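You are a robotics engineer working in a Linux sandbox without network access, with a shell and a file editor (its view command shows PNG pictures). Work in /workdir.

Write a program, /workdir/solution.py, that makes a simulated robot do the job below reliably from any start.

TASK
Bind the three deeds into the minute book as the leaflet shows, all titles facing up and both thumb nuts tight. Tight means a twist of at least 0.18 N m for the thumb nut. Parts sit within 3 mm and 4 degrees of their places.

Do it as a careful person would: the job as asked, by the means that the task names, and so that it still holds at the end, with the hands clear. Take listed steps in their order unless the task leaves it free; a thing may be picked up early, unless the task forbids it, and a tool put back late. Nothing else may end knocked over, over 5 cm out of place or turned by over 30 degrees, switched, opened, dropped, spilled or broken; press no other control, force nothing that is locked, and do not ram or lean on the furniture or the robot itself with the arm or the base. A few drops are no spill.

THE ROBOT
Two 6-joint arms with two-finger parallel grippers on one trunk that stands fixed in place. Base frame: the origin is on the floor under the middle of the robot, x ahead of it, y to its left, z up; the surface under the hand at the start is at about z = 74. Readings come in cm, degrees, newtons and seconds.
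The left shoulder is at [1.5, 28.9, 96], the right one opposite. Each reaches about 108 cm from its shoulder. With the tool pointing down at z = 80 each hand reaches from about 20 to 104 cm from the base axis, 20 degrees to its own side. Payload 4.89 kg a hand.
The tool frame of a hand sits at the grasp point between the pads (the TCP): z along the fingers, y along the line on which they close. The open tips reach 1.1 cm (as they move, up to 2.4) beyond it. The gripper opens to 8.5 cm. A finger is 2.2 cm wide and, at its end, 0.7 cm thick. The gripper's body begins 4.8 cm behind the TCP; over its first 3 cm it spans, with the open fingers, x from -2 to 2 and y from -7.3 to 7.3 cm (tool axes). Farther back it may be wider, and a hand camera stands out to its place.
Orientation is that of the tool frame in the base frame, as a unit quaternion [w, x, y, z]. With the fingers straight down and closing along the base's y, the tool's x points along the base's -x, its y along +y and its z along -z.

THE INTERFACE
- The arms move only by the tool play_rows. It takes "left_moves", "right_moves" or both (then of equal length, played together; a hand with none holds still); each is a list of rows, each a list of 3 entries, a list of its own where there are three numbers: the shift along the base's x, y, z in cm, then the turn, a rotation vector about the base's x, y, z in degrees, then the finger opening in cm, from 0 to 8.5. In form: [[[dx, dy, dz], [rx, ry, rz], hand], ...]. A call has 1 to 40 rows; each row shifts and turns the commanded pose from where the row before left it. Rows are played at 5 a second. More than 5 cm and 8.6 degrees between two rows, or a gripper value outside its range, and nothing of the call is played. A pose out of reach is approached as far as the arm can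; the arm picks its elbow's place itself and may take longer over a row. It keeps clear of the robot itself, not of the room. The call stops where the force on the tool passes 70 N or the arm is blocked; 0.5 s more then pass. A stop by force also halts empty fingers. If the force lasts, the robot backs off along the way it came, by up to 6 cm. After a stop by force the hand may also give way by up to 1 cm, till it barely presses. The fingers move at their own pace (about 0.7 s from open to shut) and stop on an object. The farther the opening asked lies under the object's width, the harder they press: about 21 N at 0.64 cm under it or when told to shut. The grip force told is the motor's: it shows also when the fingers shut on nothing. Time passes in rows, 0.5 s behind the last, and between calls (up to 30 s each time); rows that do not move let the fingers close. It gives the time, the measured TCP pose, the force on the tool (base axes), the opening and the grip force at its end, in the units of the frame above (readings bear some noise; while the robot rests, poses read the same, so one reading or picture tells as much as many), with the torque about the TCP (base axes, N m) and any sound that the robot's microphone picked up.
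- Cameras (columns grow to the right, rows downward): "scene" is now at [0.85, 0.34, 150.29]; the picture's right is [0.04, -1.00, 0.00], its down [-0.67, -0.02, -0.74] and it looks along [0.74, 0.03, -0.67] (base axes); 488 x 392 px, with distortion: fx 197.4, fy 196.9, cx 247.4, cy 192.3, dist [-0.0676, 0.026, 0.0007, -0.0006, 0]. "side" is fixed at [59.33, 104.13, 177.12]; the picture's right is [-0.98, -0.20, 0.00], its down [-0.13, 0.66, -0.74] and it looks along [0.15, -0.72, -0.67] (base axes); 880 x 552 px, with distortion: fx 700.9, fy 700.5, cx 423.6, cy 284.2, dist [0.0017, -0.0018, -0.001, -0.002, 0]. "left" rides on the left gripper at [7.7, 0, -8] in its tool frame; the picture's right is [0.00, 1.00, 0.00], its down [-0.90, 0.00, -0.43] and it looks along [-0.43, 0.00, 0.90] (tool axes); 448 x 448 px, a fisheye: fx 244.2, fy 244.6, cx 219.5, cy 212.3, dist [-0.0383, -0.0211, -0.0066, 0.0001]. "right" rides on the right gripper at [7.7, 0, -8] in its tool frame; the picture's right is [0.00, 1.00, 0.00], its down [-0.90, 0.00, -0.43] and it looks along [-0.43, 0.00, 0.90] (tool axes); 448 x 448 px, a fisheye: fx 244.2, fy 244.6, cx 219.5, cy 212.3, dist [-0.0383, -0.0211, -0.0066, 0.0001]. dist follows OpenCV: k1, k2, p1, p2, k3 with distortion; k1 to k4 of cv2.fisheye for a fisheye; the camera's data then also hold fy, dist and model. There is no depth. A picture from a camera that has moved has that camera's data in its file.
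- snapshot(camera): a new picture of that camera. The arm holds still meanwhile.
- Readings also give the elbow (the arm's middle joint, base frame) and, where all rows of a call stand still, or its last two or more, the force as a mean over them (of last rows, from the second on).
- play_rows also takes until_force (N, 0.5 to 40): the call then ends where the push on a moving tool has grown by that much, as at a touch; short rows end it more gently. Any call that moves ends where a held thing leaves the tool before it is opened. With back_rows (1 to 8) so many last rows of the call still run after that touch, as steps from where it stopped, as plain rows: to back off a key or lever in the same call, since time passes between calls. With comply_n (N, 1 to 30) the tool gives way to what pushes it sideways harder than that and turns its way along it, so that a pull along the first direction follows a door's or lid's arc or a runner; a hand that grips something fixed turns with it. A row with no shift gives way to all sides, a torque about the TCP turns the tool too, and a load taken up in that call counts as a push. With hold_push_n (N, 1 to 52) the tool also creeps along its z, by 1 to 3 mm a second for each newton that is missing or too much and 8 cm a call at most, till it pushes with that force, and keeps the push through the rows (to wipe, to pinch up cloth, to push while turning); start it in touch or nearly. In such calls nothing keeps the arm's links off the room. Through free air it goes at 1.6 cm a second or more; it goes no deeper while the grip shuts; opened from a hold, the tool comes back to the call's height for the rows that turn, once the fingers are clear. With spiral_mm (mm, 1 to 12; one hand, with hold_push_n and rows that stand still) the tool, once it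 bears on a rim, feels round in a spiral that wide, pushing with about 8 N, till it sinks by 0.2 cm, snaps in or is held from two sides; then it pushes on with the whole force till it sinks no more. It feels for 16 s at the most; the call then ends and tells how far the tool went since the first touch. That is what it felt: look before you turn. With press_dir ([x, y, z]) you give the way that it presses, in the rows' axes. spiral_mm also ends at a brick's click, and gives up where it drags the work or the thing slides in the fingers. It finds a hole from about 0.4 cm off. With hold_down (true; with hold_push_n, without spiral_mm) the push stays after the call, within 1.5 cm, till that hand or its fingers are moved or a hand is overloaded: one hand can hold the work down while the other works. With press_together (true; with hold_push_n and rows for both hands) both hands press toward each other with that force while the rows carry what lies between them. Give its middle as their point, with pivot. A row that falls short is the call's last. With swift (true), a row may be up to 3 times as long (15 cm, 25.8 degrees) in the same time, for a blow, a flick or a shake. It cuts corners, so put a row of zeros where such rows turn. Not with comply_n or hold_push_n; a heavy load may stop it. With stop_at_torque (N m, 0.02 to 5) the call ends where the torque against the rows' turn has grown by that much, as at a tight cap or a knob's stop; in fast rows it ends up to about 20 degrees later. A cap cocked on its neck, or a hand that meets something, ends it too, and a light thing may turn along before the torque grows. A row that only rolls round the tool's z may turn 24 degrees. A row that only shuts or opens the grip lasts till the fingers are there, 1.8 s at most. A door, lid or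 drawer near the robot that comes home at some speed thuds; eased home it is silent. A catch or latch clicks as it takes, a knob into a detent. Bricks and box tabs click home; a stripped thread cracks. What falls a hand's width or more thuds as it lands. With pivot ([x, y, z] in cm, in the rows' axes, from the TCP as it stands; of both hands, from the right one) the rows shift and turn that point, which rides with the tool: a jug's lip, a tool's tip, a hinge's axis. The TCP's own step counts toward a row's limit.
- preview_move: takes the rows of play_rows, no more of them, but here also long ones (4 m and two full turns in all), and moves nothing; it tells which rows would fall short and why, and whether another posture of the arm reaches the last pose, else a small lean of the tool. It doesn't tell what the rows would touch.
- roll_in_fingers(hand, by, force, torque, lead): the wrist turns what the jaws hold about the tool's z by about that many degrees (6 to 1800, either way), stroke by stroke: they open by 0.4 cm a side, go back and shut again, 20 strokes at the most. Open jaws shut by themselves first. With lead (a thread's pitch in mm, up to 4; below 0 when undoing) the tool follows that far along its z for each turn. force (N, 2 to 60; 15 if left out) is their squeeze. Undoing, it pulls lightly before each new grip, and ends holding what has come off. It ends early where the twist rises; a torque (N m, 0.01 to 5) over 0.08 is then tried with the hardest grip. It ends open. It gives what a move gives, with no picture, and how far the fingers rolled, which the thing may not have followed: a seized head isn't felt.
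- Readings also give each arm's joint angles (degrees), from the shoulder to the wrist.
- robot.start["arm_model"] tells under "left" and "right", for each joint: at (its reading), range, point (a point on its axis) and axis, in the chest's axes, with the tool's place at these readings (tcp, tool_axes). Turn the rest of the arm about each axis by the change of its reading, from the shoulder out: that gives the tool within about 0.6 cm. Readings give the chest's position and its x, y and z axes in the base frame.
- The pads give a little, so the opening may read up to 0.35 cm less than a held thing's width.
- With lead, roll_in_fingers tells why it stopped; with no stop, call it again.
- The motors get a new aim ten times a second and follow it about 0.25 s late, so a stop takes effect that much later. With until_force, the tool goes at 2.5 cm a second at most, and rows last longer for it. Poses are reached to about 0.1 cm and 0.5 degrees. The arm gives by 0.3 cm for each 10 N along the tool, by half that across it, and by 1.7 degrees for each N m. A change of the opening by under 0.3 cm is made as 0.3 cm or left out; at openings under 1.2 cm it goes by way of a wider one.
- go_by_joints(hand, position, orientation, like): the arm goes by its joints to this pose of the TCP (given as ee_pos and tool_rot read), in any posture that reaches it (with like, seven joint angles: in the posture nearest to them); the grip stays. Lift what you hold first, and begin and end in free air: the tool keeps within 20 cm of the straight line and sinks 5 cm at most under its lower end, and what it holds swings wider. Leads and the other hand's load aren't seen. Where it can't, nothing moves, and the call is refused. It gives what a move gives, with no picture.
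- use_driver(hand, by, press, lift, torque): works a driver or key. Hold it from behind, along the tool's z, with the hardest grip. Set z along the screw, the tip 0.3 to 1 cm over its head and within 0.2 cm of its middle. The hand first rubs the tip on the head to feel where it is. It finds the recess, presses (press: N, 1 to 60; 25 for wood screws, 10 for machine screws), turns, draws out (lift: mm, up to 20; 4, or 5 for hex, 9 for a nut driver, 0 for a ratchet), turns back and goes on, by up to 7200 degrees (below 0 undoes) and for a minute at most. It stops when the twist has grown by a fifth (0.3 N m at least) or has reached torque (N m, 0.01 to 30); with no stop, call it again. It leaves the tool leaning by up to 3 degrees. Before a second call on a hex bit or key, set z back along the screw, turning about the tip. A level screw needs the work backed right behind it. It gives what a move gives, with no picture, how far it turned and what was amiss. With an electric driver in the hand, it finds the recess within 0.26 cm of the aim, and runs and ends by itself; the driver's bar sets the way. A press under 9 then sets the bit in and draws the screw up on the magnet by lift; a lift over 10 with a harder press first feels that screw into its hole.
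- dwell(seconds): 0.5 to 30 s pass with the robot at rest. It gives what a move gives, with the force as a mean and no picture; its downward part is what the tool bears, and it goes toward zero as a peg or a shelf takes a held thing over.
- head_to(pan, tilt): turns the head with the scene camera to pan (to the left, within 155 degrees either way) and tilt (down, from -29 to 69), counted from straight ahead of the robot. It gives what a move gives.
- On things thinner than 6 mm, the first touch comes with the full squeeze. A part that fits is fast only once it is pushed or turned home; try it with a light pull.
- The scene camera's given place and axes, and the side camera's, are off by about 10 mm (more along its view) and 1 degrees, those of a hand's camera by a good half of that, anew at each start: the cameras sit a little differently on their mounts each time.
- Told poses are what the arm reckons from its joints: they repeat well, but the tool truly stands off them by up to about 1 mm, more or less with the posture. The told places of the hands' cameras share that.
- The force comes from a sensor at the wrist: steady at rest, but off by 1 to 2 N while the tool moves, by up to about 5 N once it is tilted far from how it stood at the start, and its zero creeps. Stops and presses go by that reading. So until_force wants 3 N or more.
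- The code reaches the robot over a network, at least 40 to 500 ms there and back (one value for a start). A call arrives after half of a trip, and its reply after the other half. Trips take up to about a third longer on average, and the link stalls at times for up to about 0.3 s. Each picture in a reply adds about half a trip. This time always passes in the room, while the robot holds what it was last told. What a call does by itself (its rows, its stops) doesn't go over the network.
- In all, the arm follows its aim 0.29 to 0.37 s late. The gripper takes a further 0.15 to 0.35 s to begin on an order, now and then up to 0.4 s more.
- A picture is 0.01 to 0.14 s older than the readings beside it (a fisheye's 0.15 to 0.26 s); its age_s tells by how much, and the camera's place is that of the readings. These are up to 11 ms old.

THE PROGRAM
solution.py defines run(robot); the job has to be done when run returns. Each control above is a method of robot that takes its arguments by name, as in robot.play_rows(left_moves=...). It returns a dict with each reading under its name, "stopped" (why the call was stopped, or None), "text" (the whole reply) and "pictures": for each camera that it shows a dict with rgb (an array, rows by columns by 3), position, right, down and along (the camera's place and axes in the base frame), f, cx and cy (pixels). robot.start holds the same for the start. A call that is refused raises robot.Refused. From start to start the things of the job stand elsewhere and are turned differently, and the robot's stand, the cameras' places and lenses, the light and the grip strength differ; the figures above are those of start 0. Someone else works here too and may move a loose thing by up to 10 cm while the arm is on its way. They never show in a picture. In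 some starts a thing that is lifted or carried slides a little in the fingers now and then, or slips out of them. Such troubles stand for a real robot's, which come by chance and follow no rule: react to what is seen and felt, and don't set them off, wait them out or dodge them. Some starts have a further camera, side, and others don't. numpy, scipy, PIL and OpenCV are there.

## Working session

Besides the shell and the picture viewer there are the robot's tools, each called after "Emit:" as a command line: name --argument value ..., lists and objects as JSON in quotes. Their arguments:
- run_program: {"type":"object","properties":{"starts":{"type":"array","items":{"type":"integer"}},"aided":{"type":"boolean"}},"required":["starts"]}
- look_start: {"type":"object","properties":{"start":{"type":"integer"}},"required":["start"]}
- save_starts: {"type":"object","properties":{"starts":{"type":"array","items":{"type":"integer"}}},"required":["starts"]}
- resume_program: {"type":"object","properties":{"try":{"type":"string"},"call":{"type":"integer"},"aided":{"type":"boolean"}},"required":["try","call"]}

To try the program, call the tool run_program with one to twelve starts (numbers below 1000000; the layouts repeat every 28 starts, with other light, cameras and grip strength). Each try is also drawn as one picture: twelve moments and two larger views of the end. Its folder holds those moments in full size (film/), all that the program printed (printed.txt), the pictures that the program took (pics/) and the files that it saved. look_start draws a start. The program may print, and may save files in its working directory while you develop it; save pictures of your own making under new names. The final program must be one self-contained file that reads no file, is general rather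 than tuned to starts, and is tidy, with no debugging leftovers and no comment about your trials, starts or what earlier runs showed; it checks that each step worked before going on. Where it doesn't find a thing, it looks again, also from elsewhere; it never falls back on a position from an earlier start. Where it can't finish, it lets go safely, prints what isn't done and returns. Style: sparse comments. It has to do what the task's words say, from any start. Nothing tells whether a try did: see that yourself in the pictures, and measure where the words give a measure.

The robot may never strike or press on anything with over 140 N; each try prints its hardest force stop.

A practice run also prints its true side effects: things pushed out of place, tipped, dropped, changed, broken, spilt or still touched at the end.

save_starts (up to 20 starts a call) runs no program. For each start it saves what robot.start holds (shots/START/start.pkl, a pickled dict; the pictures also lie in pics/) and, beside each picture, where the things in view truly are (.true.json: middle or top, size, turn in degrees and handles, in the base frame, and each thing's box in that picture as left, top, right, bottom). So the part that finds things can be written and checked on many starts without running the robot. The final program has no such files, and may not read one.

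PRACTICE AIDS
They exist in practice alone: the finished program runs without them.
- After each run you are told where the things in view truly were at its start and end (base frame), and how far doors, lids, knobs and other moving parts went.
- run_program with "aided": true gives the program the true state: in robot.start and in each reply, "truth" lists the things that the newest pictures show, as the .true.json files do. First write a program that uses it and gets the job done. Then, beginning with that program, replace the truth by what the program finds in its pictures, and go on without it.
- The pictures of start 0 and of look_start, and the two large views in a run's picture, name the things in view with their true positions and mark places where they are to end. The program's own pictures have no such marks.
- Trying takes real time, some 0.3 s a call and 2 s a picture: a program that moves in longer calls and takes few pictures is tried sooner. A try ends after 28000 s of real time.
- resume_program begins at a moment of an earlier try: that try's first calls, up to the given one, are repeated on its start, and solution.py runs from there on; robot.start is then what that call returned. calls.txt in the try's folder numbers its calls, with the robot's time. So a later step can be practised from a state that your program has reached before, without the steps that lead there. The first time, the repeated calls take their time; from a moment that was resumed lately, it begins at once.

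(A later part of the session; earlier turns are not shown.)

View /workdir/w/a.png

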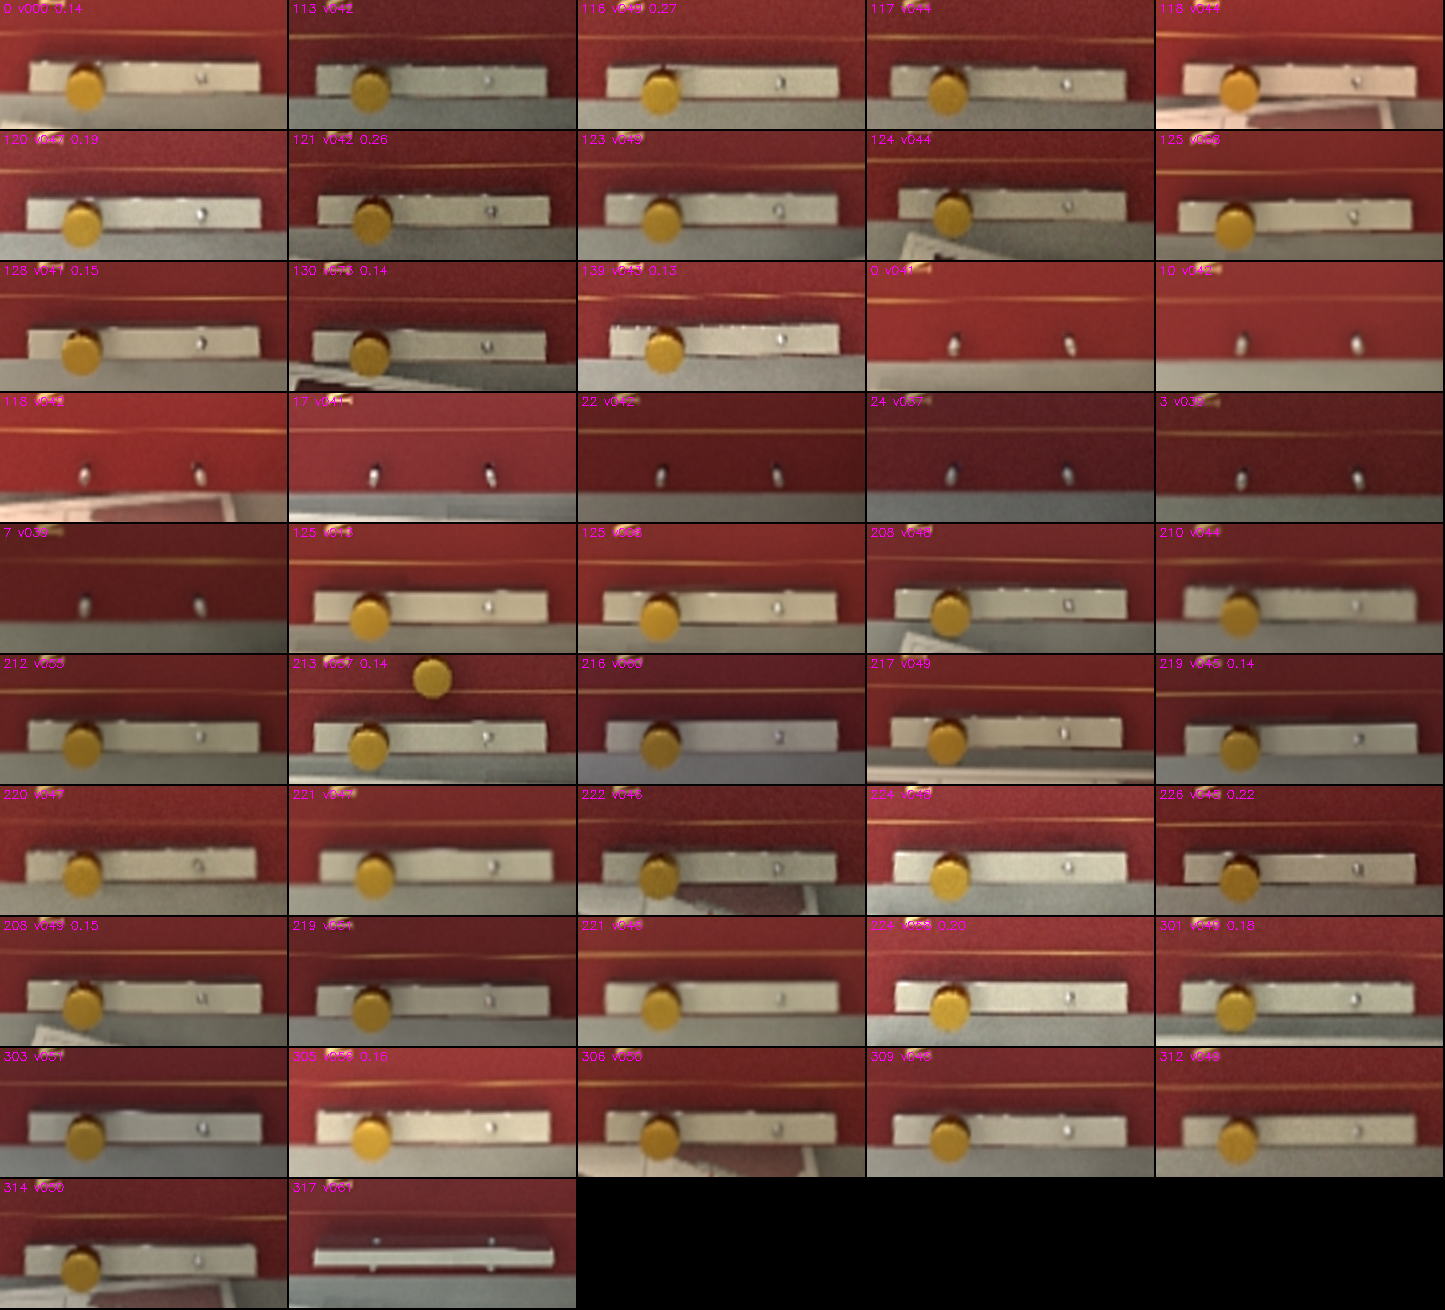

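```bash
cd /workdir && n=$(grep -n "STEP wring" runs/039_start219/log.txt | head -1 | cut -d: -f1); sed -n "$((n-22)),$((n+62))p" runs/039_start219/log.txt | cut -c1-230
```

```text
  t=661 l [92.39 13.32 85.36] dP [-0.02  0.    0.  ] dR [0.1 0.  0.1] F [-2.1, -2.0, -2.1] M [0.39, -0.36, 0.16] g 2.48 34.1
  t=662 l [92.39 13.32 85.36] dP [-0.02 -0.01  0.  ] dR [0.1 0.  0.1] F [-2.2, -2.0, -2.4] M [0.43, -0.39, 0.16] g 2.48 33.4
  t=668 l [92.57 13.93 85.35] dP [-0.03  0.03 -0.01] dR [ 0.3 -0.1  0.2] F [1.1, 0.1, 0.6] M [0.03, 0.06, 0.01] g 2.48 33.8
  t=670 l [92.57 13.93 85.35] dP [-0.03  0.03 -0.01] dR [ 0.3 -0.2 -0.2] F [0.4, 0.3, 0.3] M [-0.03, 0.05, -0.01] g 3.35 0.1
STROKE [92.83 13.49 83.4 ] 0.02 (-120.0, [92.8, 13.5, 83.4])
STEP spin -18.17781245017543 4 t=670
  t=672 l [92.35 13.69 85.37] dP [-0.04  0.04  0.01] dR [ 0.2 -0.2 -0.1] F [-0.2, -1.1, -1.5] M [0.08, -0.12, 0.09] g 3.35 0.1
  t=680 l [92.25 13.67 85.33] dP [-0.05  0.   -0.03] dR [ 0.2  0.2 -0.2] F [-0.6, -0.8, -1.3] M [0.08, -0.15, 0.12] g 3.35 0.0
  t=682 l [92.26 13.33 85.38] dP [-0.05  0.04  0.02] dR [-0.2  0.1 -0.2] F [-2.5, -2.0, -2.7] M [0.31, -0.46, 0.1] g 3.35 0.1
  t=684 l [92.35 13.34 85.39] dP [-0.05  0.02  0.03] dR [-0.2  0.1 -0.4] F [-2.3, -2.1, -2.8] M [0.31, -0.46, 0.1] g 3.35 0.0
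  t=686 l [92.35 13.31 85.39] dP [-0.05 -0.01  0.03] dR [-0.2  0.1 -0.4] F [-2.0, -3.2, -2.3] M [0.33, -0.4, 0.09] g 2.48 33.6
  t=687 l [92.35 13.32 85.39] dP [-0.05 -0.01  0.03] dR [-0.2  0.1 -0.4] F [-2.5, -2.9, -2.2] M [0.3, -0.42, 0.06] g 2.48 33.5
  t=694 l [92.54 13.94 85.36] dP [-0.05  0.04  0.  ] dR [-0.1  0.1  0.2] F [0.7, 1.2, 0.0] M [-0.03, 0.18, 0.11] g 2.48 33.0
  t=696 l [92.55 13.92 85.39] dP [-0.04  0.02  0.03] dR [-0.1  0.1  0.2] F [1.1, 0.0, -0.2] M [-0.05, 0.13, -0.08] g 3.35 0.1
STROKE [92.81 13.49 83.4 ] 0.19 (-174.0, [92.8, 13.5, 83.4])
  t=700 l [92.28 13.4  85.36] dP [-0.09  0.06  0.  ] dR [ 0.2  0.2 -0.1] F [-2.1, -1.7, -2.0] M [0.28, -0.37, 0.09] g 3.35 0.0
  t=701 l [92.28 13.4  85.36] dP [-0.1   0.08  0.  ] dR [ 0.3  0.2 -0.3] F [-2.0, -1.8, -1.8] M [0.29, -0.35, 0.08] g 3.35 0.1
  t=703 l [92.31 13.31 85.37] dP [-0.07 -0.01  0.01] dR [ 0.2  0.2 -0.2] F [-2.6, -1.7, -1.7] M [0.25, -0.37, 0.1] g 2.48 33.8
  t=704 l [92.31 13.31 85.36] dP [-0.06 -0.03  0.  ] dR [ 0.1  0.2 -0.3] F [0.4, -5.1, -2.8] M [0.34, -0.52, 0.14] g 2.48 33.4
  t=706 l [92.38 13.41 85.37] dP [0. 0. 0.] dR [0. 0. 0.] F [-1.1, -2.9, -2.2] M [0.29, -0.34, 0.02] g 2.48 33.4 NOTOK q [ 14  57   0  61 150 107  25] stopped in row 3 (left hand): the torque grew by the amount asked; the commande
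  t=708 l [92.38 13.41 85.38] dP [0.   0.   0.01] dR [0.1 0.  0.1] F [-1.8, -1.8, -2.4] M [0.28, -0.35, 0.13] g 3.28 0.1
STROKE [92.81 13.51 83.4 ] 0.35 (-174.0, [92.8, 13.5, 83.4])
STEP wring -18.17781245017543 t=708
  t=710 l [92.37 13.38 85.37] dP [-0.02  0.02  0.  ] dR [-0.2  0.1  0.1] F [-2.4, -2.0, -2.6] M [0.31, -0.45, 0.11] g 6.47 0.0
  t=712 l [92.37 13.39 85.37] dP [0.   0.06 0.01] dR [-0.3 -0.1  0.3] F [-2.1, -1.7, -2.5] M [0.26, -0.4, 0.09] g 6.47 0.0
  t=715 l [92.56 13.92 85.34] dP [-0.    0.01 -0.02] dR [-0.2 -0.2  0.3] F [1.8, -0.1, -0.3] M [-0.08, 0.05, 0.09] g 2.48 33.4
  t=717 l [92.55 13.9  85.45] dP [-0.01 -0.01  0.09] dR [-0.2 -0.2  0.3] F [0.4, 0.2, -0.2] M [-0.05, 0.05, -0.04] g 3.35 0.1
  t=720 l [92.37 13.36 85.41] dP [-0.    0.03  0.05] dR [-0.1  0.2  0.1] F [-2.0, -2.0, -3.1] M [0.33, -0.45, 0.11] g 6.57 0.0
  t=721 l [92.38 13.36 85.31] dP [ 0.01  0.03 -0.05] dR [-0.   0.1 -0.1] F [-2.2, -2.1, -3.0] M [0.34, -0.47, 0.11] g 6.57 0.0
  t=725 l [92.56 13.92 85.37] dP [-0.    0.01  0.01] dR [-0.2 -0.   0.3] F [2.7, -0.1, 0.3] M [-0.09, 0.2, -0.04] g 2.48 33.3
  t=727 l [92.56 13.92 85.37] dP [-0.    0.01  0.01] dR [-0.2 -0.   0.3] F [1.1, 0.4, 0.3] M [-0.07, 0.14, -0.09] g 3.35 0.0
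  t=730 l [92.34 13.35 85.38] dP [-0.03  0.02  0.02] dR [0.1 0.  0.2] F [-2.6, -1.8, -2.5] M [0.3, -0.46, 0.08] g 6.57 0.0
  t=732 l [92.34 13.36 85.4 ] dP [-0.03  0.03  0.04] dR [0.1 0.  0.1] F [-2.3, -1.8, -2.4] M [0.28, -0.42, 0.07] g 6.57 0.0
  t=736 l [92.56 13.88 85.32] dP [-0.   -0.03 -0.04] dR [ 0.1 -0.   0.5] F [1.2, -2.2, 0.1] M [-0.17, 0.18, -0.05] g 2.48 34.3
  t=738 l [92.55 13.97 85.35] dP [-0.01  0.06 -0.01] dR [0.1 0.  0. ] F [0.9, 0.0, -0.1] M [-0.02, 0.09, -0.04] g 3.35 0.0
  t=742 l [92.29 13.41 85.35] dP [-0.08  0.08 -0.01] dR [-0.2  0.2  0.5] F [-1.6, -2.4, -2.7] M [0.38, -0.36, 0.15] g 6.57 0.0
  t=743 l [92.3  13.4  85.36] dP [-0.07  0.07  0.  ] dR [-0.2  0.2  0.3] F [-2.0, -2.0, -2.7] M [0.32, -0.43, 0.09] g 6.57 0.0
  t=746 l [92.53 13.89 85.35] dP [-0.03 -0.02 -0.01] dR [-0.2 -0.1  0.4] F [1.8, -0.1, 0.8] M [-0.04, 0.1, -0.01] g 2.48 34.0
  t=748 l [92.52 13.94 85.32] dP [-0.04  0.03 -0.04] dR [-0.2 -0.   0.4] F [0.8, 0.2, 0.1] M [-0.04, 0.09, -0.06] g 3.35 0.0
  t=752 l [92.38 13.39 85.31] dP [ 0.01  0.06 -0.05] dR [0.2 0.3 0.1] F [-2.0, -1.6, -2.7] M [0.29, -0.45, 0.09] g 6.57 0.0
  t=753 l [92.37 13.38 85.33] dP [-0.    0.05 -0.03] dR [ 0.2  0.3 -0.1] F [-2.5, -1.4, -2.4] M [0.27, -0.47, 0.06] g 6.57 0.0
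  t=756 l [92.55 13.9  85.31] dP [-0.01 -0.01 -0.05] dR [-0.2  0.   0.1] F [0.6, -1.9, -0.1] M [-0.07, 0.1, 0.0] g 2.48 33.2
  t=758 l [92.53 13.98 85.3 ] dP [-0.03  0.07 -0.06] dR [-0.2  0.   0.1] F [0.6, 0.2, 0.1] M [-0.04, 0.05, -0.04] g 3.35 0.2
  t=762 l [92.35 13.39 85.34] dP [-0.02  0.06 -0.02] dR [0.3 0.  0.2] F [-2.1, -1.4, -2.5] M [0.27, -0.4, 0.04] g 6.57 0.2
  t=763 l [92.35 13.39 85.33] dP [-0.02  0.06 -0.03] dR [0.3 0.  0.1] F [-2.1, -1.7, -2.9] M [0.31, -0.42, 0.05] g 6.57 0.1
  t=767 l [92.53 13.89 85.28] dP [-0.03 -0.02 -0.08] dR [-0.2 -0.   0.4] F [0.9, -1.8, 0.1] M [-0.07, 0.16, -0.03] g 2.48 33.8
  t=768 l [92.52 14.   85.38] dP [-0.04  0.09  0.02] dR [-0.2 -0.   0.4] F [0.8, 0.4, -0.7] M [-0.12, 0.04, -0.07] g 3.35 0.0
  t=772 l [92.36 13.4  85.36] dP [-0.01  0.07  0.  ] dR [ 0.2 -0.1  0.2] F [-1.9, -2.1, -2.8] M [0.35, -0.41, 0.1] g 6.57 0.2
  t=773 l [92.37 13.39 85.35] dP [-0.    0.06 -0.01] dR [ 0.2 -0.1 -0. ] F [-2.1, -2.2, -3.0] M [0.38, -0.45, 0.1] g 6.57 0.1
  t=777 l [92.53 13.91 85.26] dP [-0.03 -0.   -0.1 ] dR [-0.3 -0.2  0.2] F [1.5, -2.4, 0.5] M [-0.01, 0.16, -0.01] g 2.48 34.4
  t=778 l [92.56 13.95 85.35] dP [-0.    0.04 -0.01] dR [ 0.2 -0.1  0.2] F [0.9, -0.5, 0.5] M [0.07, 0.13, -0.01] g 3.35 0.1
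  t=782 l [92.35 13.38 85.33] dP [-0.02  0.05 -0.03] dR [-0.  -0.   0.4] F [-2.0, -1.8, -2.6] M [0.32, -0.4, 0.08] g 6.57 0.1
  t=783 l [92.36 13.37 85.34] dP [-0.01  0.04 -0.02] dR [ 0.  -0.   0.2] F [-1.6, -1.7, -2.4] M [0.29, -0.35, 0.11] g 6.57 0.2
  t=786 l [92.38 13.73 85.31] dP [0. 0. 0.] dR [0. 0. 0.] F [0.2, -1.6, -0.4] M [0.08, -0.19, -0.03] g 2.48 33.3 NOTOK q [  6  54   0  68 155  78 -19] stopped in row 7 (left hand): the torque grew by the amount asked; the commande
  t=788 l [92.37 13.72 85.3 ] dP [-0.01 -0.01 -0.01] dR [0.1 0.  0.6] F [-0.8, -0.6, -0.9] M [0.02, -0.16, 0.1] g 3.35 0.1
  t=791 l [92.31 13.39 85.32] dP [-0.05  0.07  0.01] dR [-0.2 -0.1  0.6] F [-1.5, -1.5, -2.9] M [0.29, -0.37, 0.07] g 6.57 0.1
  t=792 l [92.38 13.37 85.38] dP [0.01 0.04 0.02] dR [ 0.1 -0.   0.6] F [-2.2, -1.6, -3.1] M [0.28, -0.45, 0.07] g 6.57 0.0
  t=795 l [92.52 13.89 85.29] dP [-0.04 -0.02 -0.07] dR [-0.5  0.2  0.6] F [2.5, -0.4, 0.1] M [-0.12, 0.26, -0.06] g 2.48 33.0
  t=797 l [92.54 13.89 85.4 ] dP [-0.02 -0.02  0.04] dR [-0.5  0.2  0.6] F [1.2, -0.1, -0.4] M [-0.05, 0.12, -0.08] g 3.35 0.1
  t=801 l [92.36 13.34 85.39] dP [-0.01  0.01  0.03] dR [-0.4  0.   0.3] F [-1.8, -1.7, -2.6] M [0.28, -0.42, 0.09] g 6.57 0.1
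  t=802 l [92.37 13.34 85.4 ] dP [-0.    0.01  0.04] dR [-0.3 -0.1  0.2] F [-1.7, -1.6, -2.9] M [0.28, -0.39, 0.09] g 6.57 0.0
  t=806 l [92.54 13.85 85.28] dP [-0.02 -0.06 -0.08] dR [-0.4  0.2  0.6] F [3.6, -1.0, 0.6] M [-0.13, 0.13, 0.0] g 2.48 33.9
  t=808 l [92.53 13.89 85.32] dP [-0.03 -0.02 -0.04] dR [-0.2  0.2  0.6] F [0.8, 0.4, 0.4] M [-0.04, 0.13, -0.05] g 3.35 0.1
  t=811 l [92.35 13.33 85.33] dP [-0.02  0.   -0.03] dR [-0.4  0.   0.3] F [-1.8, -2.0, -3.1] M [0.35, -0.41, 0.11] g 6.57 0.1
  t=812 l [92.35 13.34 85.33] dP [-0.02  0.01 -0.03] dR [-0.3 -0.1  0.2] F [-1.6, -2.3, -2.8] M [0.36, -0.38, 0.14] g 6.57 0.1
  t=816 l [92.54 13.83 85.29] dP [-0.02 -0.08 -0.07] dR [-0.2  0.2  0.6] F [1.9, -2.7, 0.0] M [-0.04, 0.05, 0.05] g 2.48 33.4
  t=817 l [92.53 13.94 85.38] dP [-0.03  0.03  0.02] dR [-0.2  0.2  0.6] F [0.8, -0.3, -0.3] M [-0.01, 0.09, -0.04] g 3.35 0.1
  t=821 l [92.35 13.35 85.36] dP [-0.02  0.02  0.  ] dR [-0.3 -0.5  0.5] F [-1.8, -2.1, -2.8] M [0.34, -0.38, 0.12] g 6.57 0.2
  t=822 l [92.37 13.34 85.36] dP [-0.    0.01  0.  ] dR [-0.4 -0.3  0.5] F [-2.1, -2.3, -2.8] M [0.35, -0.42, 0.13] g 6.57 0.1
  t=825 l [92.56 13.8  85.31] dP [-0.   -0.11 -0.05] dR [-0.5  0.   0.6] F [1.7, -2.1, 0.7] M [-0.09, 0.15, 0.09] g 2.48 34.1
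  t=827 l [92.55 13.95 85.37] dP [-0.01  0.04  0.01] dR [-0.2  0.2  0.6] F [0.4, 0.3, -0.1] M [-0.07, 0.04, -0.03] g 3.35 0.1
  t=831 l [92.33 13.37 85.39] dP [-0.04  0.04  0.03] dR [-0.1  0.2  0.5] F [-1.6, -1.8, -2.6] M [0.29, -0.33, 0.1] g 6.57 0.0
  t=832 l [92.33 13.35 85.4 ] dP [-0.04  0.02  0.04] dR [-0.   0.1  0.4] F [-2.0, -2.3, -2.5] M [0.34, -0.39, 0.11] g 6.57 0.2
  t=835 l [92.5  13.84 85.34] dP [-0.06 -0.07 -0.02] dR [-0.5  0.1  0.8] F [-0.7, -1.4, 0.1] M [-0.13, 0.13, 0.05] g 2.48 33.5
  t=837 l [92.52 13.94 85.35] dP [-0.04  0.03 -0.01] dR [-0.   0.1  0.8] F [0.9, 0.9, 0.8] M [-0.05, 0.13, -0.07] g 3.35 0.0
  t=840 l [92.36 13.34 85.36] dP [-0.01  0.01  0.  ] dR [-0.3 -0.2  0.7] F [-1.6, -1.5, -3.0] M [0.27, -0.4, 0.09] g 6.57 0.1
  t=841 l [92.37 13.35 85.37] dP [-0.    0.02  0.01] dR [-0.4 -0.2  0.6] F [-1.6, -1.5, -3.0] M [0.27, -0.4, 0.1] g 6.57 0.0
  t=846 l [92.56 13.82 85.26] dP [-0.   -0.09 -0.1 ] dR [-0.5  0.3  0.7] F [0.6, -2.1, 0.0] M [-0.13, 0.05, 0.07] g 2.48 33.8
  t=847 l [92.53 13.9  85.38] dP [-0.03 -0.01  0.02] dR [-0.3 -0.1  0.6] F [1.2, 0.0, -0.1] M [-0.02, 0.12, -0.08] g 3.35 0.1
SAY the thumb nut slips in the fingers before it is tight; trying again
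  t=850 l [ 92.52  13.92 103.98] dP [-0.04  0.01 -0.02] dR [-0.3 -0.1  0.6] F [1.1, 0.3, 0.1] M [-0.06, 0.14, -0.09] g 3.35 0.0
  t=853 l [ 54.94  50.01 111.97] dP [-0.06  0.01 -0.03] dR [-0.3 -0.3  0.5] F [-0.9, -0.4, -0.1] M [0.05, -0.14, -0.01] g 3.35 0.1
STEP screw -4 t=853
  t=857 l [ 83.27  17.6  105.17] dP [-0.05 -0.05 -0.05] dR [ 0.2 -0.   0.6] F [-0.7, -0.6, -0.7] M [0.07, -0.1, 0.02] g 8.52 0.0
LOOK v047 left | yellow punched deed [83.6, 17.7, 79.7] y-91.0 t0.0 z[79.4, 80.0]; green punched deed [83.7, 17.7, 80.3] y-91.0 t0.0 z[80.0, 80.6]; blue punched deed [83.6, 17.7, 80.9] y-91.0 t0.0 z[80.6, 81.2]; red book cover [83
```

```bash
cd /workdir && for s in 305 224 208 219 306; do echo == $s; grep -E "STROKE|WRUNG|STEP screw|SAY the thumb" runs/039_start$s/log.txt | cut -c1-100; done
```

```text
== 305
STEP screw -4 t=594
STEP screw -4 t=623
STROKE [92.37 -3.41 83.4 ] 0.01 (-76.0, [92.4, -3.4, 83.9])
STROKE [92.34 -3.36 83.4 ] 0.02 (-29.0, [92.3, -3.4, 83.5])
STROKE [92.25 -3.37 83.4 ] 0.27 (50.0, [92.2, -3.3, 83.4])
STROKE [92.17 -3.31 83.4 ] 0.17 (49.0, [92.2, -3.3, 83.4])
WRUNG (48.0, [92.2, -3.3, 83.4])
STEP screw 4 t=819
STROKE [92.97  4.7  83.4 ] 0.06 (57.0, [93.0, 4.7, 83.9])
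STROKE [93.09  4.71 83.4 ] 0.07 (-87.0, [93.1, 4.7, 83.5])
STROKE [93.12  4.74 83.4 ] 0.08 (-35.0, [93.2, 4.7, 83.4])
STROKE [93.12  4.72 83.4 ] 0.04 (-120.0, [93.1, 4.7, 83.4])
STROKE [93.12  4.73 83.4 ] 0.35 (175.0, [93.1, 4.7, 83.4])
STROKE [93.1   4.71 83.4 ] 0.06 (175.0, [93.1, 4.7, 83.4])
STROKE [93.11  4.67 83.4 ] 0.35 (168.0, [93.1, 4.7, 83.4])
STROKE [93.11  4.66 83.4 ] 0.15 (166.0, [93.1, 4.7, 83.4])
WRUNG (162.0, [93.0, 4.7, 83.4])
== 224
STEP screw -4 t=608
STEP screw -4 t=633
STROKE [95.19 -0.69 83.4 ] 0.01 (-104.0, [95.2, -0.7, 83.9])
STROKE [95.2  -0.72 83.4 ] 0.35 (22.0, [95.1, -0.6, 83.4])
STROKE [95.17 -0.62 83.4 ] 0.35 (21.0, [95.1, -0.6, 83.4])
WRUNG (20.0, [95.1, -0.6, 83.4])
STEP screw 4 t=770
STROKE [95.87  7.24 83.4 ] 0.01 (63.0, [95.9, 7.3, 84.0])
STROKE [95.81  7.2  83.4 ] 0.11 (132.0, [95.8, 7.4, 83.4])
STROKE [95.75  7.3  83.4 ] 0.1 (130.0, [95.8, 7.4, 83.4])
WRUNG (129.0, [95.8, 7.4, 83.4])
== 208
STEP screw -4 t=502
STEP screw -4 t=525
STROKE [92.89 -3.29 83.4 ] 0.01 (14.0, [92.9, -3.3, 83.9])
STROKE [92.88 -3.27 83.4 ] 0.21 (141.0, [92.9, -3.3, 83.4])
STROKE [92.87 -3.28 83.4 ] 0.24 (138.0, [92.9, -3.3, 83.4])
WRUNG (136.0, [92.9, -3.3, 83.4])
STEP screw 4 t=723
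STROKE [93.91  4.68 83.4 ] 0.03 (-54.0, [93.9, 4.7, 83.9])
STROKE [93.89  4.69 83.4 ] 0.2 (66.0, [93.9, 4.7, 83.4])
STROKE [93.89  4.7  83.4 ] 0.18 (66.0, [93.9, 4.7, 83.4])
WRUNG (62.0, [93.9, 4.7, 83.4])
== 219
STEP screw -4 t=559
STROKE [92.85 13.49 83.4 ] 0.04 (64.0, [92.8, 13.5, 83.9])
STROKE [92.83 13.49 83.4 ] 0.02 (-120.0, [92.8, 13.5, 83.4])
STROKE [92.81 13.49 83.4 ] 0.19 (-174.0, [92.8, 13.5, 83.4])
STROKE [92.81 13.51 83.4 ] 0.35 (-174.0, [92.8, 13.5, 83.4])
SAY the thumb nut slips in the fingers before it is tight; trying again
STEP screw -4 t=853
STROKE [92.75 13.54 83.4 ] 0.35 (178.0, [92.7, 13.5, 83.4])
STROKE [92.75 13.53 83.4 ] 0.35 (178.0, [92.7, 13.5, 83.4])
STROKE [92.75 13.53 83.4 ] 0.35 (178.0, [92.7, 13.5, 83.4])
SAY the thumb nut slips in the fingers before it is tight; trying again
STEP screw -4 t=1033
STROKE [92.77 13.48 83.4 ] 0.35 (175.0, [92.7, 13.5, 83.4])
STROKE [92.77 13.48 83.4 ] 0.35 (175.0, [92.7, 13.5, 83.4])
STROKE [92.76 13.51 83.4 ] 0.35 (175.0, [92.7, 13.5, 83.4])
SAY the thumb nut slips in the fingers before it is tight; trying again
STEP screw -4 t=1212
STROKE [92.75 13.51 83.4 ] 0.19 (172.0, [92.7, 13.5, 83.4])
STROKE [92.74 13.52 83.4 ] 0.16 (171.0, [92.7, 13.5, 83.4])
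STROKE [92.74 13.52 83.4 ] 0.23 (170.0, [92.7, 13.5, 83.4])
WRUNG (169.0, [92.7, 13.5, 83.4])
STEP screw 4 t=1375
STROKE [92.87 21.54 83.4 ] 0.04 (-14.0, [92.9, 21.5, 83.9])
STROKE [92.91 21.57 83.4 ] 0.09 (98.0, [92.9, 21.5, 83.4])
STROKE [92.9  21.57 83.4 ] 0.12 (97.0, [92.9, 21.6, 83.4])
SAY the thumb nut slips in the fingers before it is tight; trying again
STEP screw 4 t=1651
STROKE [92.88 21.57 83.4 ] 0.11 (92.0, [92.8, 21.5, 83.4])
STROKE [92.88 21.56 83.4 ] 0.14 (91.0, [92.8, 21.5, 83.4])
STROKE [92.86 21.57 83.4 ] -0.03 (91.0, [92.8, 21.6, 83.4])
STROKE [92.91 21.55 83.4 ] 0.25 (86.0, [92.9, 21.5, 83.4])
STROKE [92.92 21.57 83.4 ] 0.19 (85.0, [92.9, 21.6, 83.4])
WRUNG (81.0, [92.8, 21.6, 83.4])
== 306
STEP screw -4 t=525
STROKE [91.16  0.46 83.4 ] 0.03 (31.0, [91.1, 0.5, 83.9])
STROKE [91.15  0.43 83.4 ] 0.31 (155.0, [91.1, 0.4, 83.4])
STROKE [91.15  0.45 83.4 ] 0.35 (152.0, [91.1, 0.4, 83.4])
WRUNG (148.0, [91.0, 0.5, 83.4])
STEP screw 4 t=714
STROKE [91.78  8.44 83.4 ] 0.12 (74.0, [91.8, 8.4, 83.9])
STROKE [91.78  8.47 83.4 ] 0.17 (-2.0, [91.8, 8.4, 83.9])
STROKE [91.78  8.45 83.4 ] 0.2 (-83.0, [91.8, 8.4, 83.9])
SAY the thumb nut slips in the fingers before it is tight; trying again
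STEP screw 4 t=941
STROKE [91.86  8.42 83.4 ] 0.01 (29.0, [91.8, 8.5, 83.6])
STROKE [91.94  8.42 83.4 ] 0.36 (-173.0, [92.0, 8.4, 83.4])
STROKE [91.88  8.4  83.4 ] 0.24 (-174.0, [91.8, 8.5, 83.4])
WRUNG (-177.0, [91.9, 8.4, 83.4])
```

```bash
cd /workdir && n=$(grep -n "STEP screw 4" runs/039_start306/log.txt | head -1 | cut -d: -f1); sed -n "$((n+14)),$((n+66))p" runs/039_start306/log.txt | cut -c1-200; for d in runs/039_*; do echo -n "$d "; grep -o "g 2.4[0-9] [0-9.]*" $d/log.txt | tail -1; done
```

```text
  t=720 l [86.79  3.74 90.65] dP [0.09 0.1  0.05] dR [-0.1 -0.   0.2] F [-0.1, 0.2, 0.1] M [-0.04, -0.02, 0.0] g 3.53 0.0
LOOK v051 left | yellow punched deed [82.2, 5.4, 79.7] y-96.0 t0.0 z[79.4, 80.0]; green punched deed [82.3, 5.5, 80.3] y-96.0 t0.0 z[80.0, 80.6]; blue punched deed [82.3, 5.4, 80.9] y-96.0 t0.0 z[80.6
FIND find_nut Found(point=([82.04,  1.76, 81.6 ]), yaw=0, score=np.float32(0.8848162), part=thumb nut) 0.1s
STEP seize left thumb nut t=720
  t=722 l [81.66  1.88 89.52] dP [0.08 0.11 0.02] dR [-0.2 -0.2  0.1] F [-1.4, 0.5, 0.6] M [-0.01, -0.07, -0.06] g 3.53 0.1
  t=723 l [81.63  1.85 87.  ] dP [0.05 0.08 0.  ] dR [-0.1 -0.1  0.1] F [-1.9, 0.1, 0.9] M [0.01, -0.12, -0.02] g 3.53 0.0
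  t=725 l [81.62  1.84 84.47] dP [0.04 0.07 0.01] dR [-0.1 -0.1  0.1] F [-2.2, 0.0, 0.6] M [0.03, -0.17, 0.01] g 3.53 0.0
  t=726 l [81.62  1.84 84.47] dP [0.04 0.07 0.01] dR [-0.1 -0.1  0.1] F [-2.0, 0.2, 1.1] M [0.0, -0.14, -0.02] g 2.48 27.7
  t=727 l [81.63  1.86 87.57] dP [0.05 0.09 0.  ] dR [-0.1 -0.1  0.1] F [-2.1, 0.4, -0.5] M [-0.03, -0.21, -0.06] g 2.48 27.6
  t=730 l [91.63  8.66 87.54] dP [ 0.08  0.04 -0.03] dR [-0.1 -0.1  0.1] F [-2.5, -0.3, 0.1] M [0.05, -0.2, 0.02] g 2.48 28.0
  t=732 l [91.64  8.65 86.23] dP [0. 0. 0.] dR [0. 0. 0.] F [-1.2, 0.1, 1.2] M [0.01, -0.11, -0.02] g 2.48 27.5 NOTOK q [ 15  56   0  63 154  98  11] stopped in row 8 (left hand): the force on the too
  t=733 l [91.63  8.65 86.23] dP [-0.01  0.    0.25] dR [-0.1 -0.1 -0. ] F [-1.8, 0.3, 4.0] M [0.01, -0.09, -0.02] g 2.48 27.7
  t=735 l [91.85  9.   86.23] dP [-0.    0.05  0.25] dR [-0.2  0.2 -0.1] F [-0.3, -1.1, 4.5] M [-0.04, -0.08, 0.04] g 2.48 27.8
  t=736 l [91.83  9.   86.49] dP [-0.02  0.   -0.09] dR [ 0.   0.4 -0. ] F [-1.2, 0.1, -0.5] M [0.01, -0.13, 0.06] g 2.48 27.8
  t=738 l [91.52  8.64 87.61] dP [-0.03  0.02  0.04] dR [ 0.1  0.4 -0.1] F [-1.7, -0.1, -0.5] M [0.05, -0.15, -0.01] g 2.48 27.6
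  t=740 l [91.52  8.64 86.24] dP [0. 0. 0.] dR [0. 0. 0.] F [-1.4, 0.3, 1.6] M [-0.03, -0.13, -0.04] g 2.48 27.6 NOTOK q [ 15  56   0  63 153  98  11] stopped in row 8 (left hand): the force on the to
  t=758 l [91.56  8.48 86.11] dP [ 0.04 -0.16 -0.13] dR [-0.5 -1.1 -0.9] F [14.8, -3.8, 5.8] M [-0.07, -0.44, -0.08] g 2.48 28.1 the left tool went since the first touch: [0.08, -0.17, -0.12]
  t=759 l [91.55  8.48 86.11] dP [-0.01  0.    0.25] dR [-0.1 -0.1 -0. ] F [15.2, -3.9, 8.7] M [-0.07, -0.45, -0.08] g 2.48 28.0
  t=761 l [91.61  8.69 86.08] dP [-0.15 -0.08  0.22] dR [ 0.2 -0.4  0. ] F [13.0, -8.9, 9.9] M [-0.11, -0.32, 0.09] g 2.48 27.9
  t=762 l [91.6   8.67 86.08] dP [-0.01 -0.02 -0.35] dR [ 0.7 -0.1 -0. ] F [17.5, -5.8, -0.3] M [-0.21, -0.36, 0.04] g 2.48 28.0
  t=763 l [91.6   8.68 86.08] dP [-0.01 -0.01  0.  ] dR [ 0.6 -0.2 -0. ] F [18.2, -7.6, 4.9] M [-0.16, -0.35, 0.04] g 2.48 28.1
  t=765 l [91.6   8.68 86.08] dP [-0.01 -0.01  0.  ] dR [ 0.6 -0.2 -0. ] F [-0.9, 0.2, 0.6] M [0.04, -0.05, 0.04] g 3.35 0.1
  t=768 l [90.92  8.35 85.77] dP [-0.49  0.11 -0.31] dR [-0.3  0.7 -0.1] F [-1.6, 0.6, 0.0] M [-0.05, -0.15, -0.13] g 3.35 0.1
  t=769 l [90.93  8.31 85.14] dP [-0.46  0.14 -0.22] dR [-0.2  1.2  0.1] F [-1.2, 0.2, 3.9] M [-0.06, -0.16, -0.05] g 3.35 0.1
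  t=771 l [90.92  8.15 85.19] dP [-0.47 -0.02 -0.17] dR [-0.3  1.  -0.1] F [-0.9, -2.2, 3.5] M [-0.16, -0.17, -0.15] g 2.51 28.3
  t=772 l [90.92  8.16 85.19] dP [-0.43 -0.13 -0.17] dR [-0.5  1.  -0.1] F [2.0, -5.7, 3.8] M [-0.14, -0.16, -0.15] g 2.51 28.2
  t=777 l [91.32  9.27 85.17] dP [-0.24  0.41 -0.19] dR [1.1 0.1 0.4] F [7.4, 3.6, 1.9] M [0.12, -0.29, 0.19] g 2.51 27.8
  t=779 l [91.33  9.28 85.17] dP [-0.23  0.42 -0.19] dR [1.  0.  0.5] F [-1.2, -0.2, 1.0] M [0.09, -0.11, 0.07] g 3.32 0.1
STROKE [91.78  8.44 83.4 ] 0.12 (74.0, [91.8, 8.4, 83.9])
  t=782 l [90.77  8.39 85.16] dP [-0.56  0.09 -0.2 ] dR [0.  1.2 0.1] F [-2.1, 0.5, 3.1] M [-0.05, -0.21, -0.1] g 3.32 0.4
  t=783 l [90.77  8.39 85.15] dP [-0.57  0.1  -0.21] dR [0.  1.2 0.2] F [-2.1, 0.4, 3.2] M [-0.04, -0.22, -0.1] g 3.32 0.0
  t=784 l [90.85  8.15 85.19] dP [-0.49 -0.14 -0.17] dR [-0.3  0.9 -0.2] F [-0.4, -5.1, 4.5] M [-0.07, -0.18, -0.19] g 2.48 27.8
  t=785 l [90.85  8.16 85.19] dP [-0.48 -0.15 -0.17] dR [-0.3  0.9 -0.2] F [-0.6, -5.0, 4.5] M [-0.06, -0.2, -0.18] g 2.48 28.2
  t=791 l [91.28  9.36 85.19] dP [-0.26  0.49 -0.17] dR [1.2 0.2 0.7] F [6.7, 6.1, 3.2] M [0.28, -0.28, 0.25] g 2.48 27.5
  t=793 l [91.28  9.36 85.19] dP [-0.26  0.49 -0.17] dR [1.3 0.2 0.8] F [-0.8, -0.5, 0.5] M [0.09, -0.09, 0.08] g 3.35 0.0
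STROKE [91.78  8.47 83.4 ] 0.17 (-2.0, [91.8, 8.4, 83.9])
  t=796 l [90.78  8.38 85.15] dP [-0.56  0.08 -0.21] dR [-0.1  1.3  0.1] F [-2.4, 0.0, 3.4] M [-0.09, -0.21, -0.12] g 3.41 0.6
  t=797 l [90.78  8.38 85.15] dP [-0.56  0.06 -0.21] dR [-0.1  1.3  0.2] F [-2.4, 0.0, 3.5] M [-0.11, -0.22, -0.13] g 3.41 0.3
  t=799 l [90.84  8.13 85.2 ] dP [-0.5  -0.19 -0.16] dR [-0.4  1.   0.1] F [-0.7, -5.9, 4.4] M [-0.12, -0.25, -0.17] g 2.48 27.9
  t=800 l [90.84  8.14 85.2 ] dP [-0.51 -0.16 -0.16] dR [-0.4  1.   0.1] F [-0.6, -5.8, 4.4] M [-0.12, -0.26, -0.18] g 2.48 27.3
  t=807 l [91.29  9.33 85.16] dP [-0.27  0.48 -0.2 ] dR [1.1 0.1 0.8] F [5.9, 5.8, 5.1] M [0.22, -0.13, 0.26] g 2.48 27.4
  t=809 l [91.3   9.33 85.16] dP [-0.26  0.48 -0.2 ] dR [1.1 0.2 0.9] F [-1.1, 0.1, 0.5] M [0.03, -0.11, 0.06] g 3.32 0.1
STROKE [91.78  8.45 83.4 ] 0.2 (-83.0, [91.8, 8.4, 83.9])
STEP wring -21.265268174435377 t=809
  t=812 l [90.85  8.41 85.03] dP [-0.5   0.11 -0.33] dR [-0.2  1.2 -0.2] F [-1.7, 0.3, 0.0] M [-0.01, -0.16, -0.09] g 6.51 0.1
  t=813 l [90.85  8.43 85.04] dP [-0.49  0.13 -0.32] dR [-0.3  1.2 -0.3] F [-1.6, 0.3, 0.1] M [-0.01, -0.14, -0.1] g 6.51 0.0
  t=816 l [91.32  9.28 85.19] dP [-0.24  0.42 -0.17] dR [ 1.  -0.   0.4] F [5.9, 4.8, 3.1] M [0.13, -0.16, 0.14] g 2.48 28.0
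  t=818 l [91.32  9.29 85.19] dP [-0.24  0.43 -0.17] dR [1.  0.1 0.2] F [-0.8, 0.2, 0.8] M [0.04, -0.07, 0.04] g 3.29 0.1
  t=821 l [90.83  8.45 85.01] dP [-0.51  0.15 -0.35] dR [-0.1  1.3 -0.1] F [-1.9, 0.2, -0.1] M [0.0, -0.2, -0.08] g 6.48 0.1
  t=822 l [90.84  8.46 85.03] dP [-0.5   0.16 -0.33] dR [-0.   1.3 -0.1] F [-2.1, 0.0, -0.1] M [0.03, -0.22, -0.07] g 6.48 0.2
  t=825 l [91.32  9.26 85.19] dP [-0.24  0.4  -0.17] dR [ 1.  -0.   0.4] F [8.2, 4.2, 1.2] M [0.06, -0.21, 0.17] g 2.48 28.0
  t=827 l [91.32  9.27 85.19] dP [-0.24  0.41 -0.17] dR [1.  0.1 0.2] F [-0.7, -0.1, 0.5] M [0.04, -0.06, 0.05] g 3.35 0.1
  t=830 l [90.8   8.43 85.06] dP [-0.54  0.13 -0.3 ] dR [-0.2  1.2  0.1] F [-1.5, -0.1, -0.3] M [0.05, -0.17, -0.06] g 6.57 0.1
runs/039_start208 g 2.49 21.8
runs/039_start219 g 2.48 33.9
runs/039_start221 g 2.48 30.9
runs/039_start224 g 2.48 24.9
runs/039_start301 g 2.47 37.4
runs/039_start303 g 2.48 41.0
runs/039_start305 g 2.48 29.5
runs/039_start306 g 2.48 27.9
runs/039_start309 g 2.48 22.2
runs/039_start312 g 2.47 23.1
runs/039_start314 g 2.47 26.5
runs/039_start317 g 2.48 20.5
```

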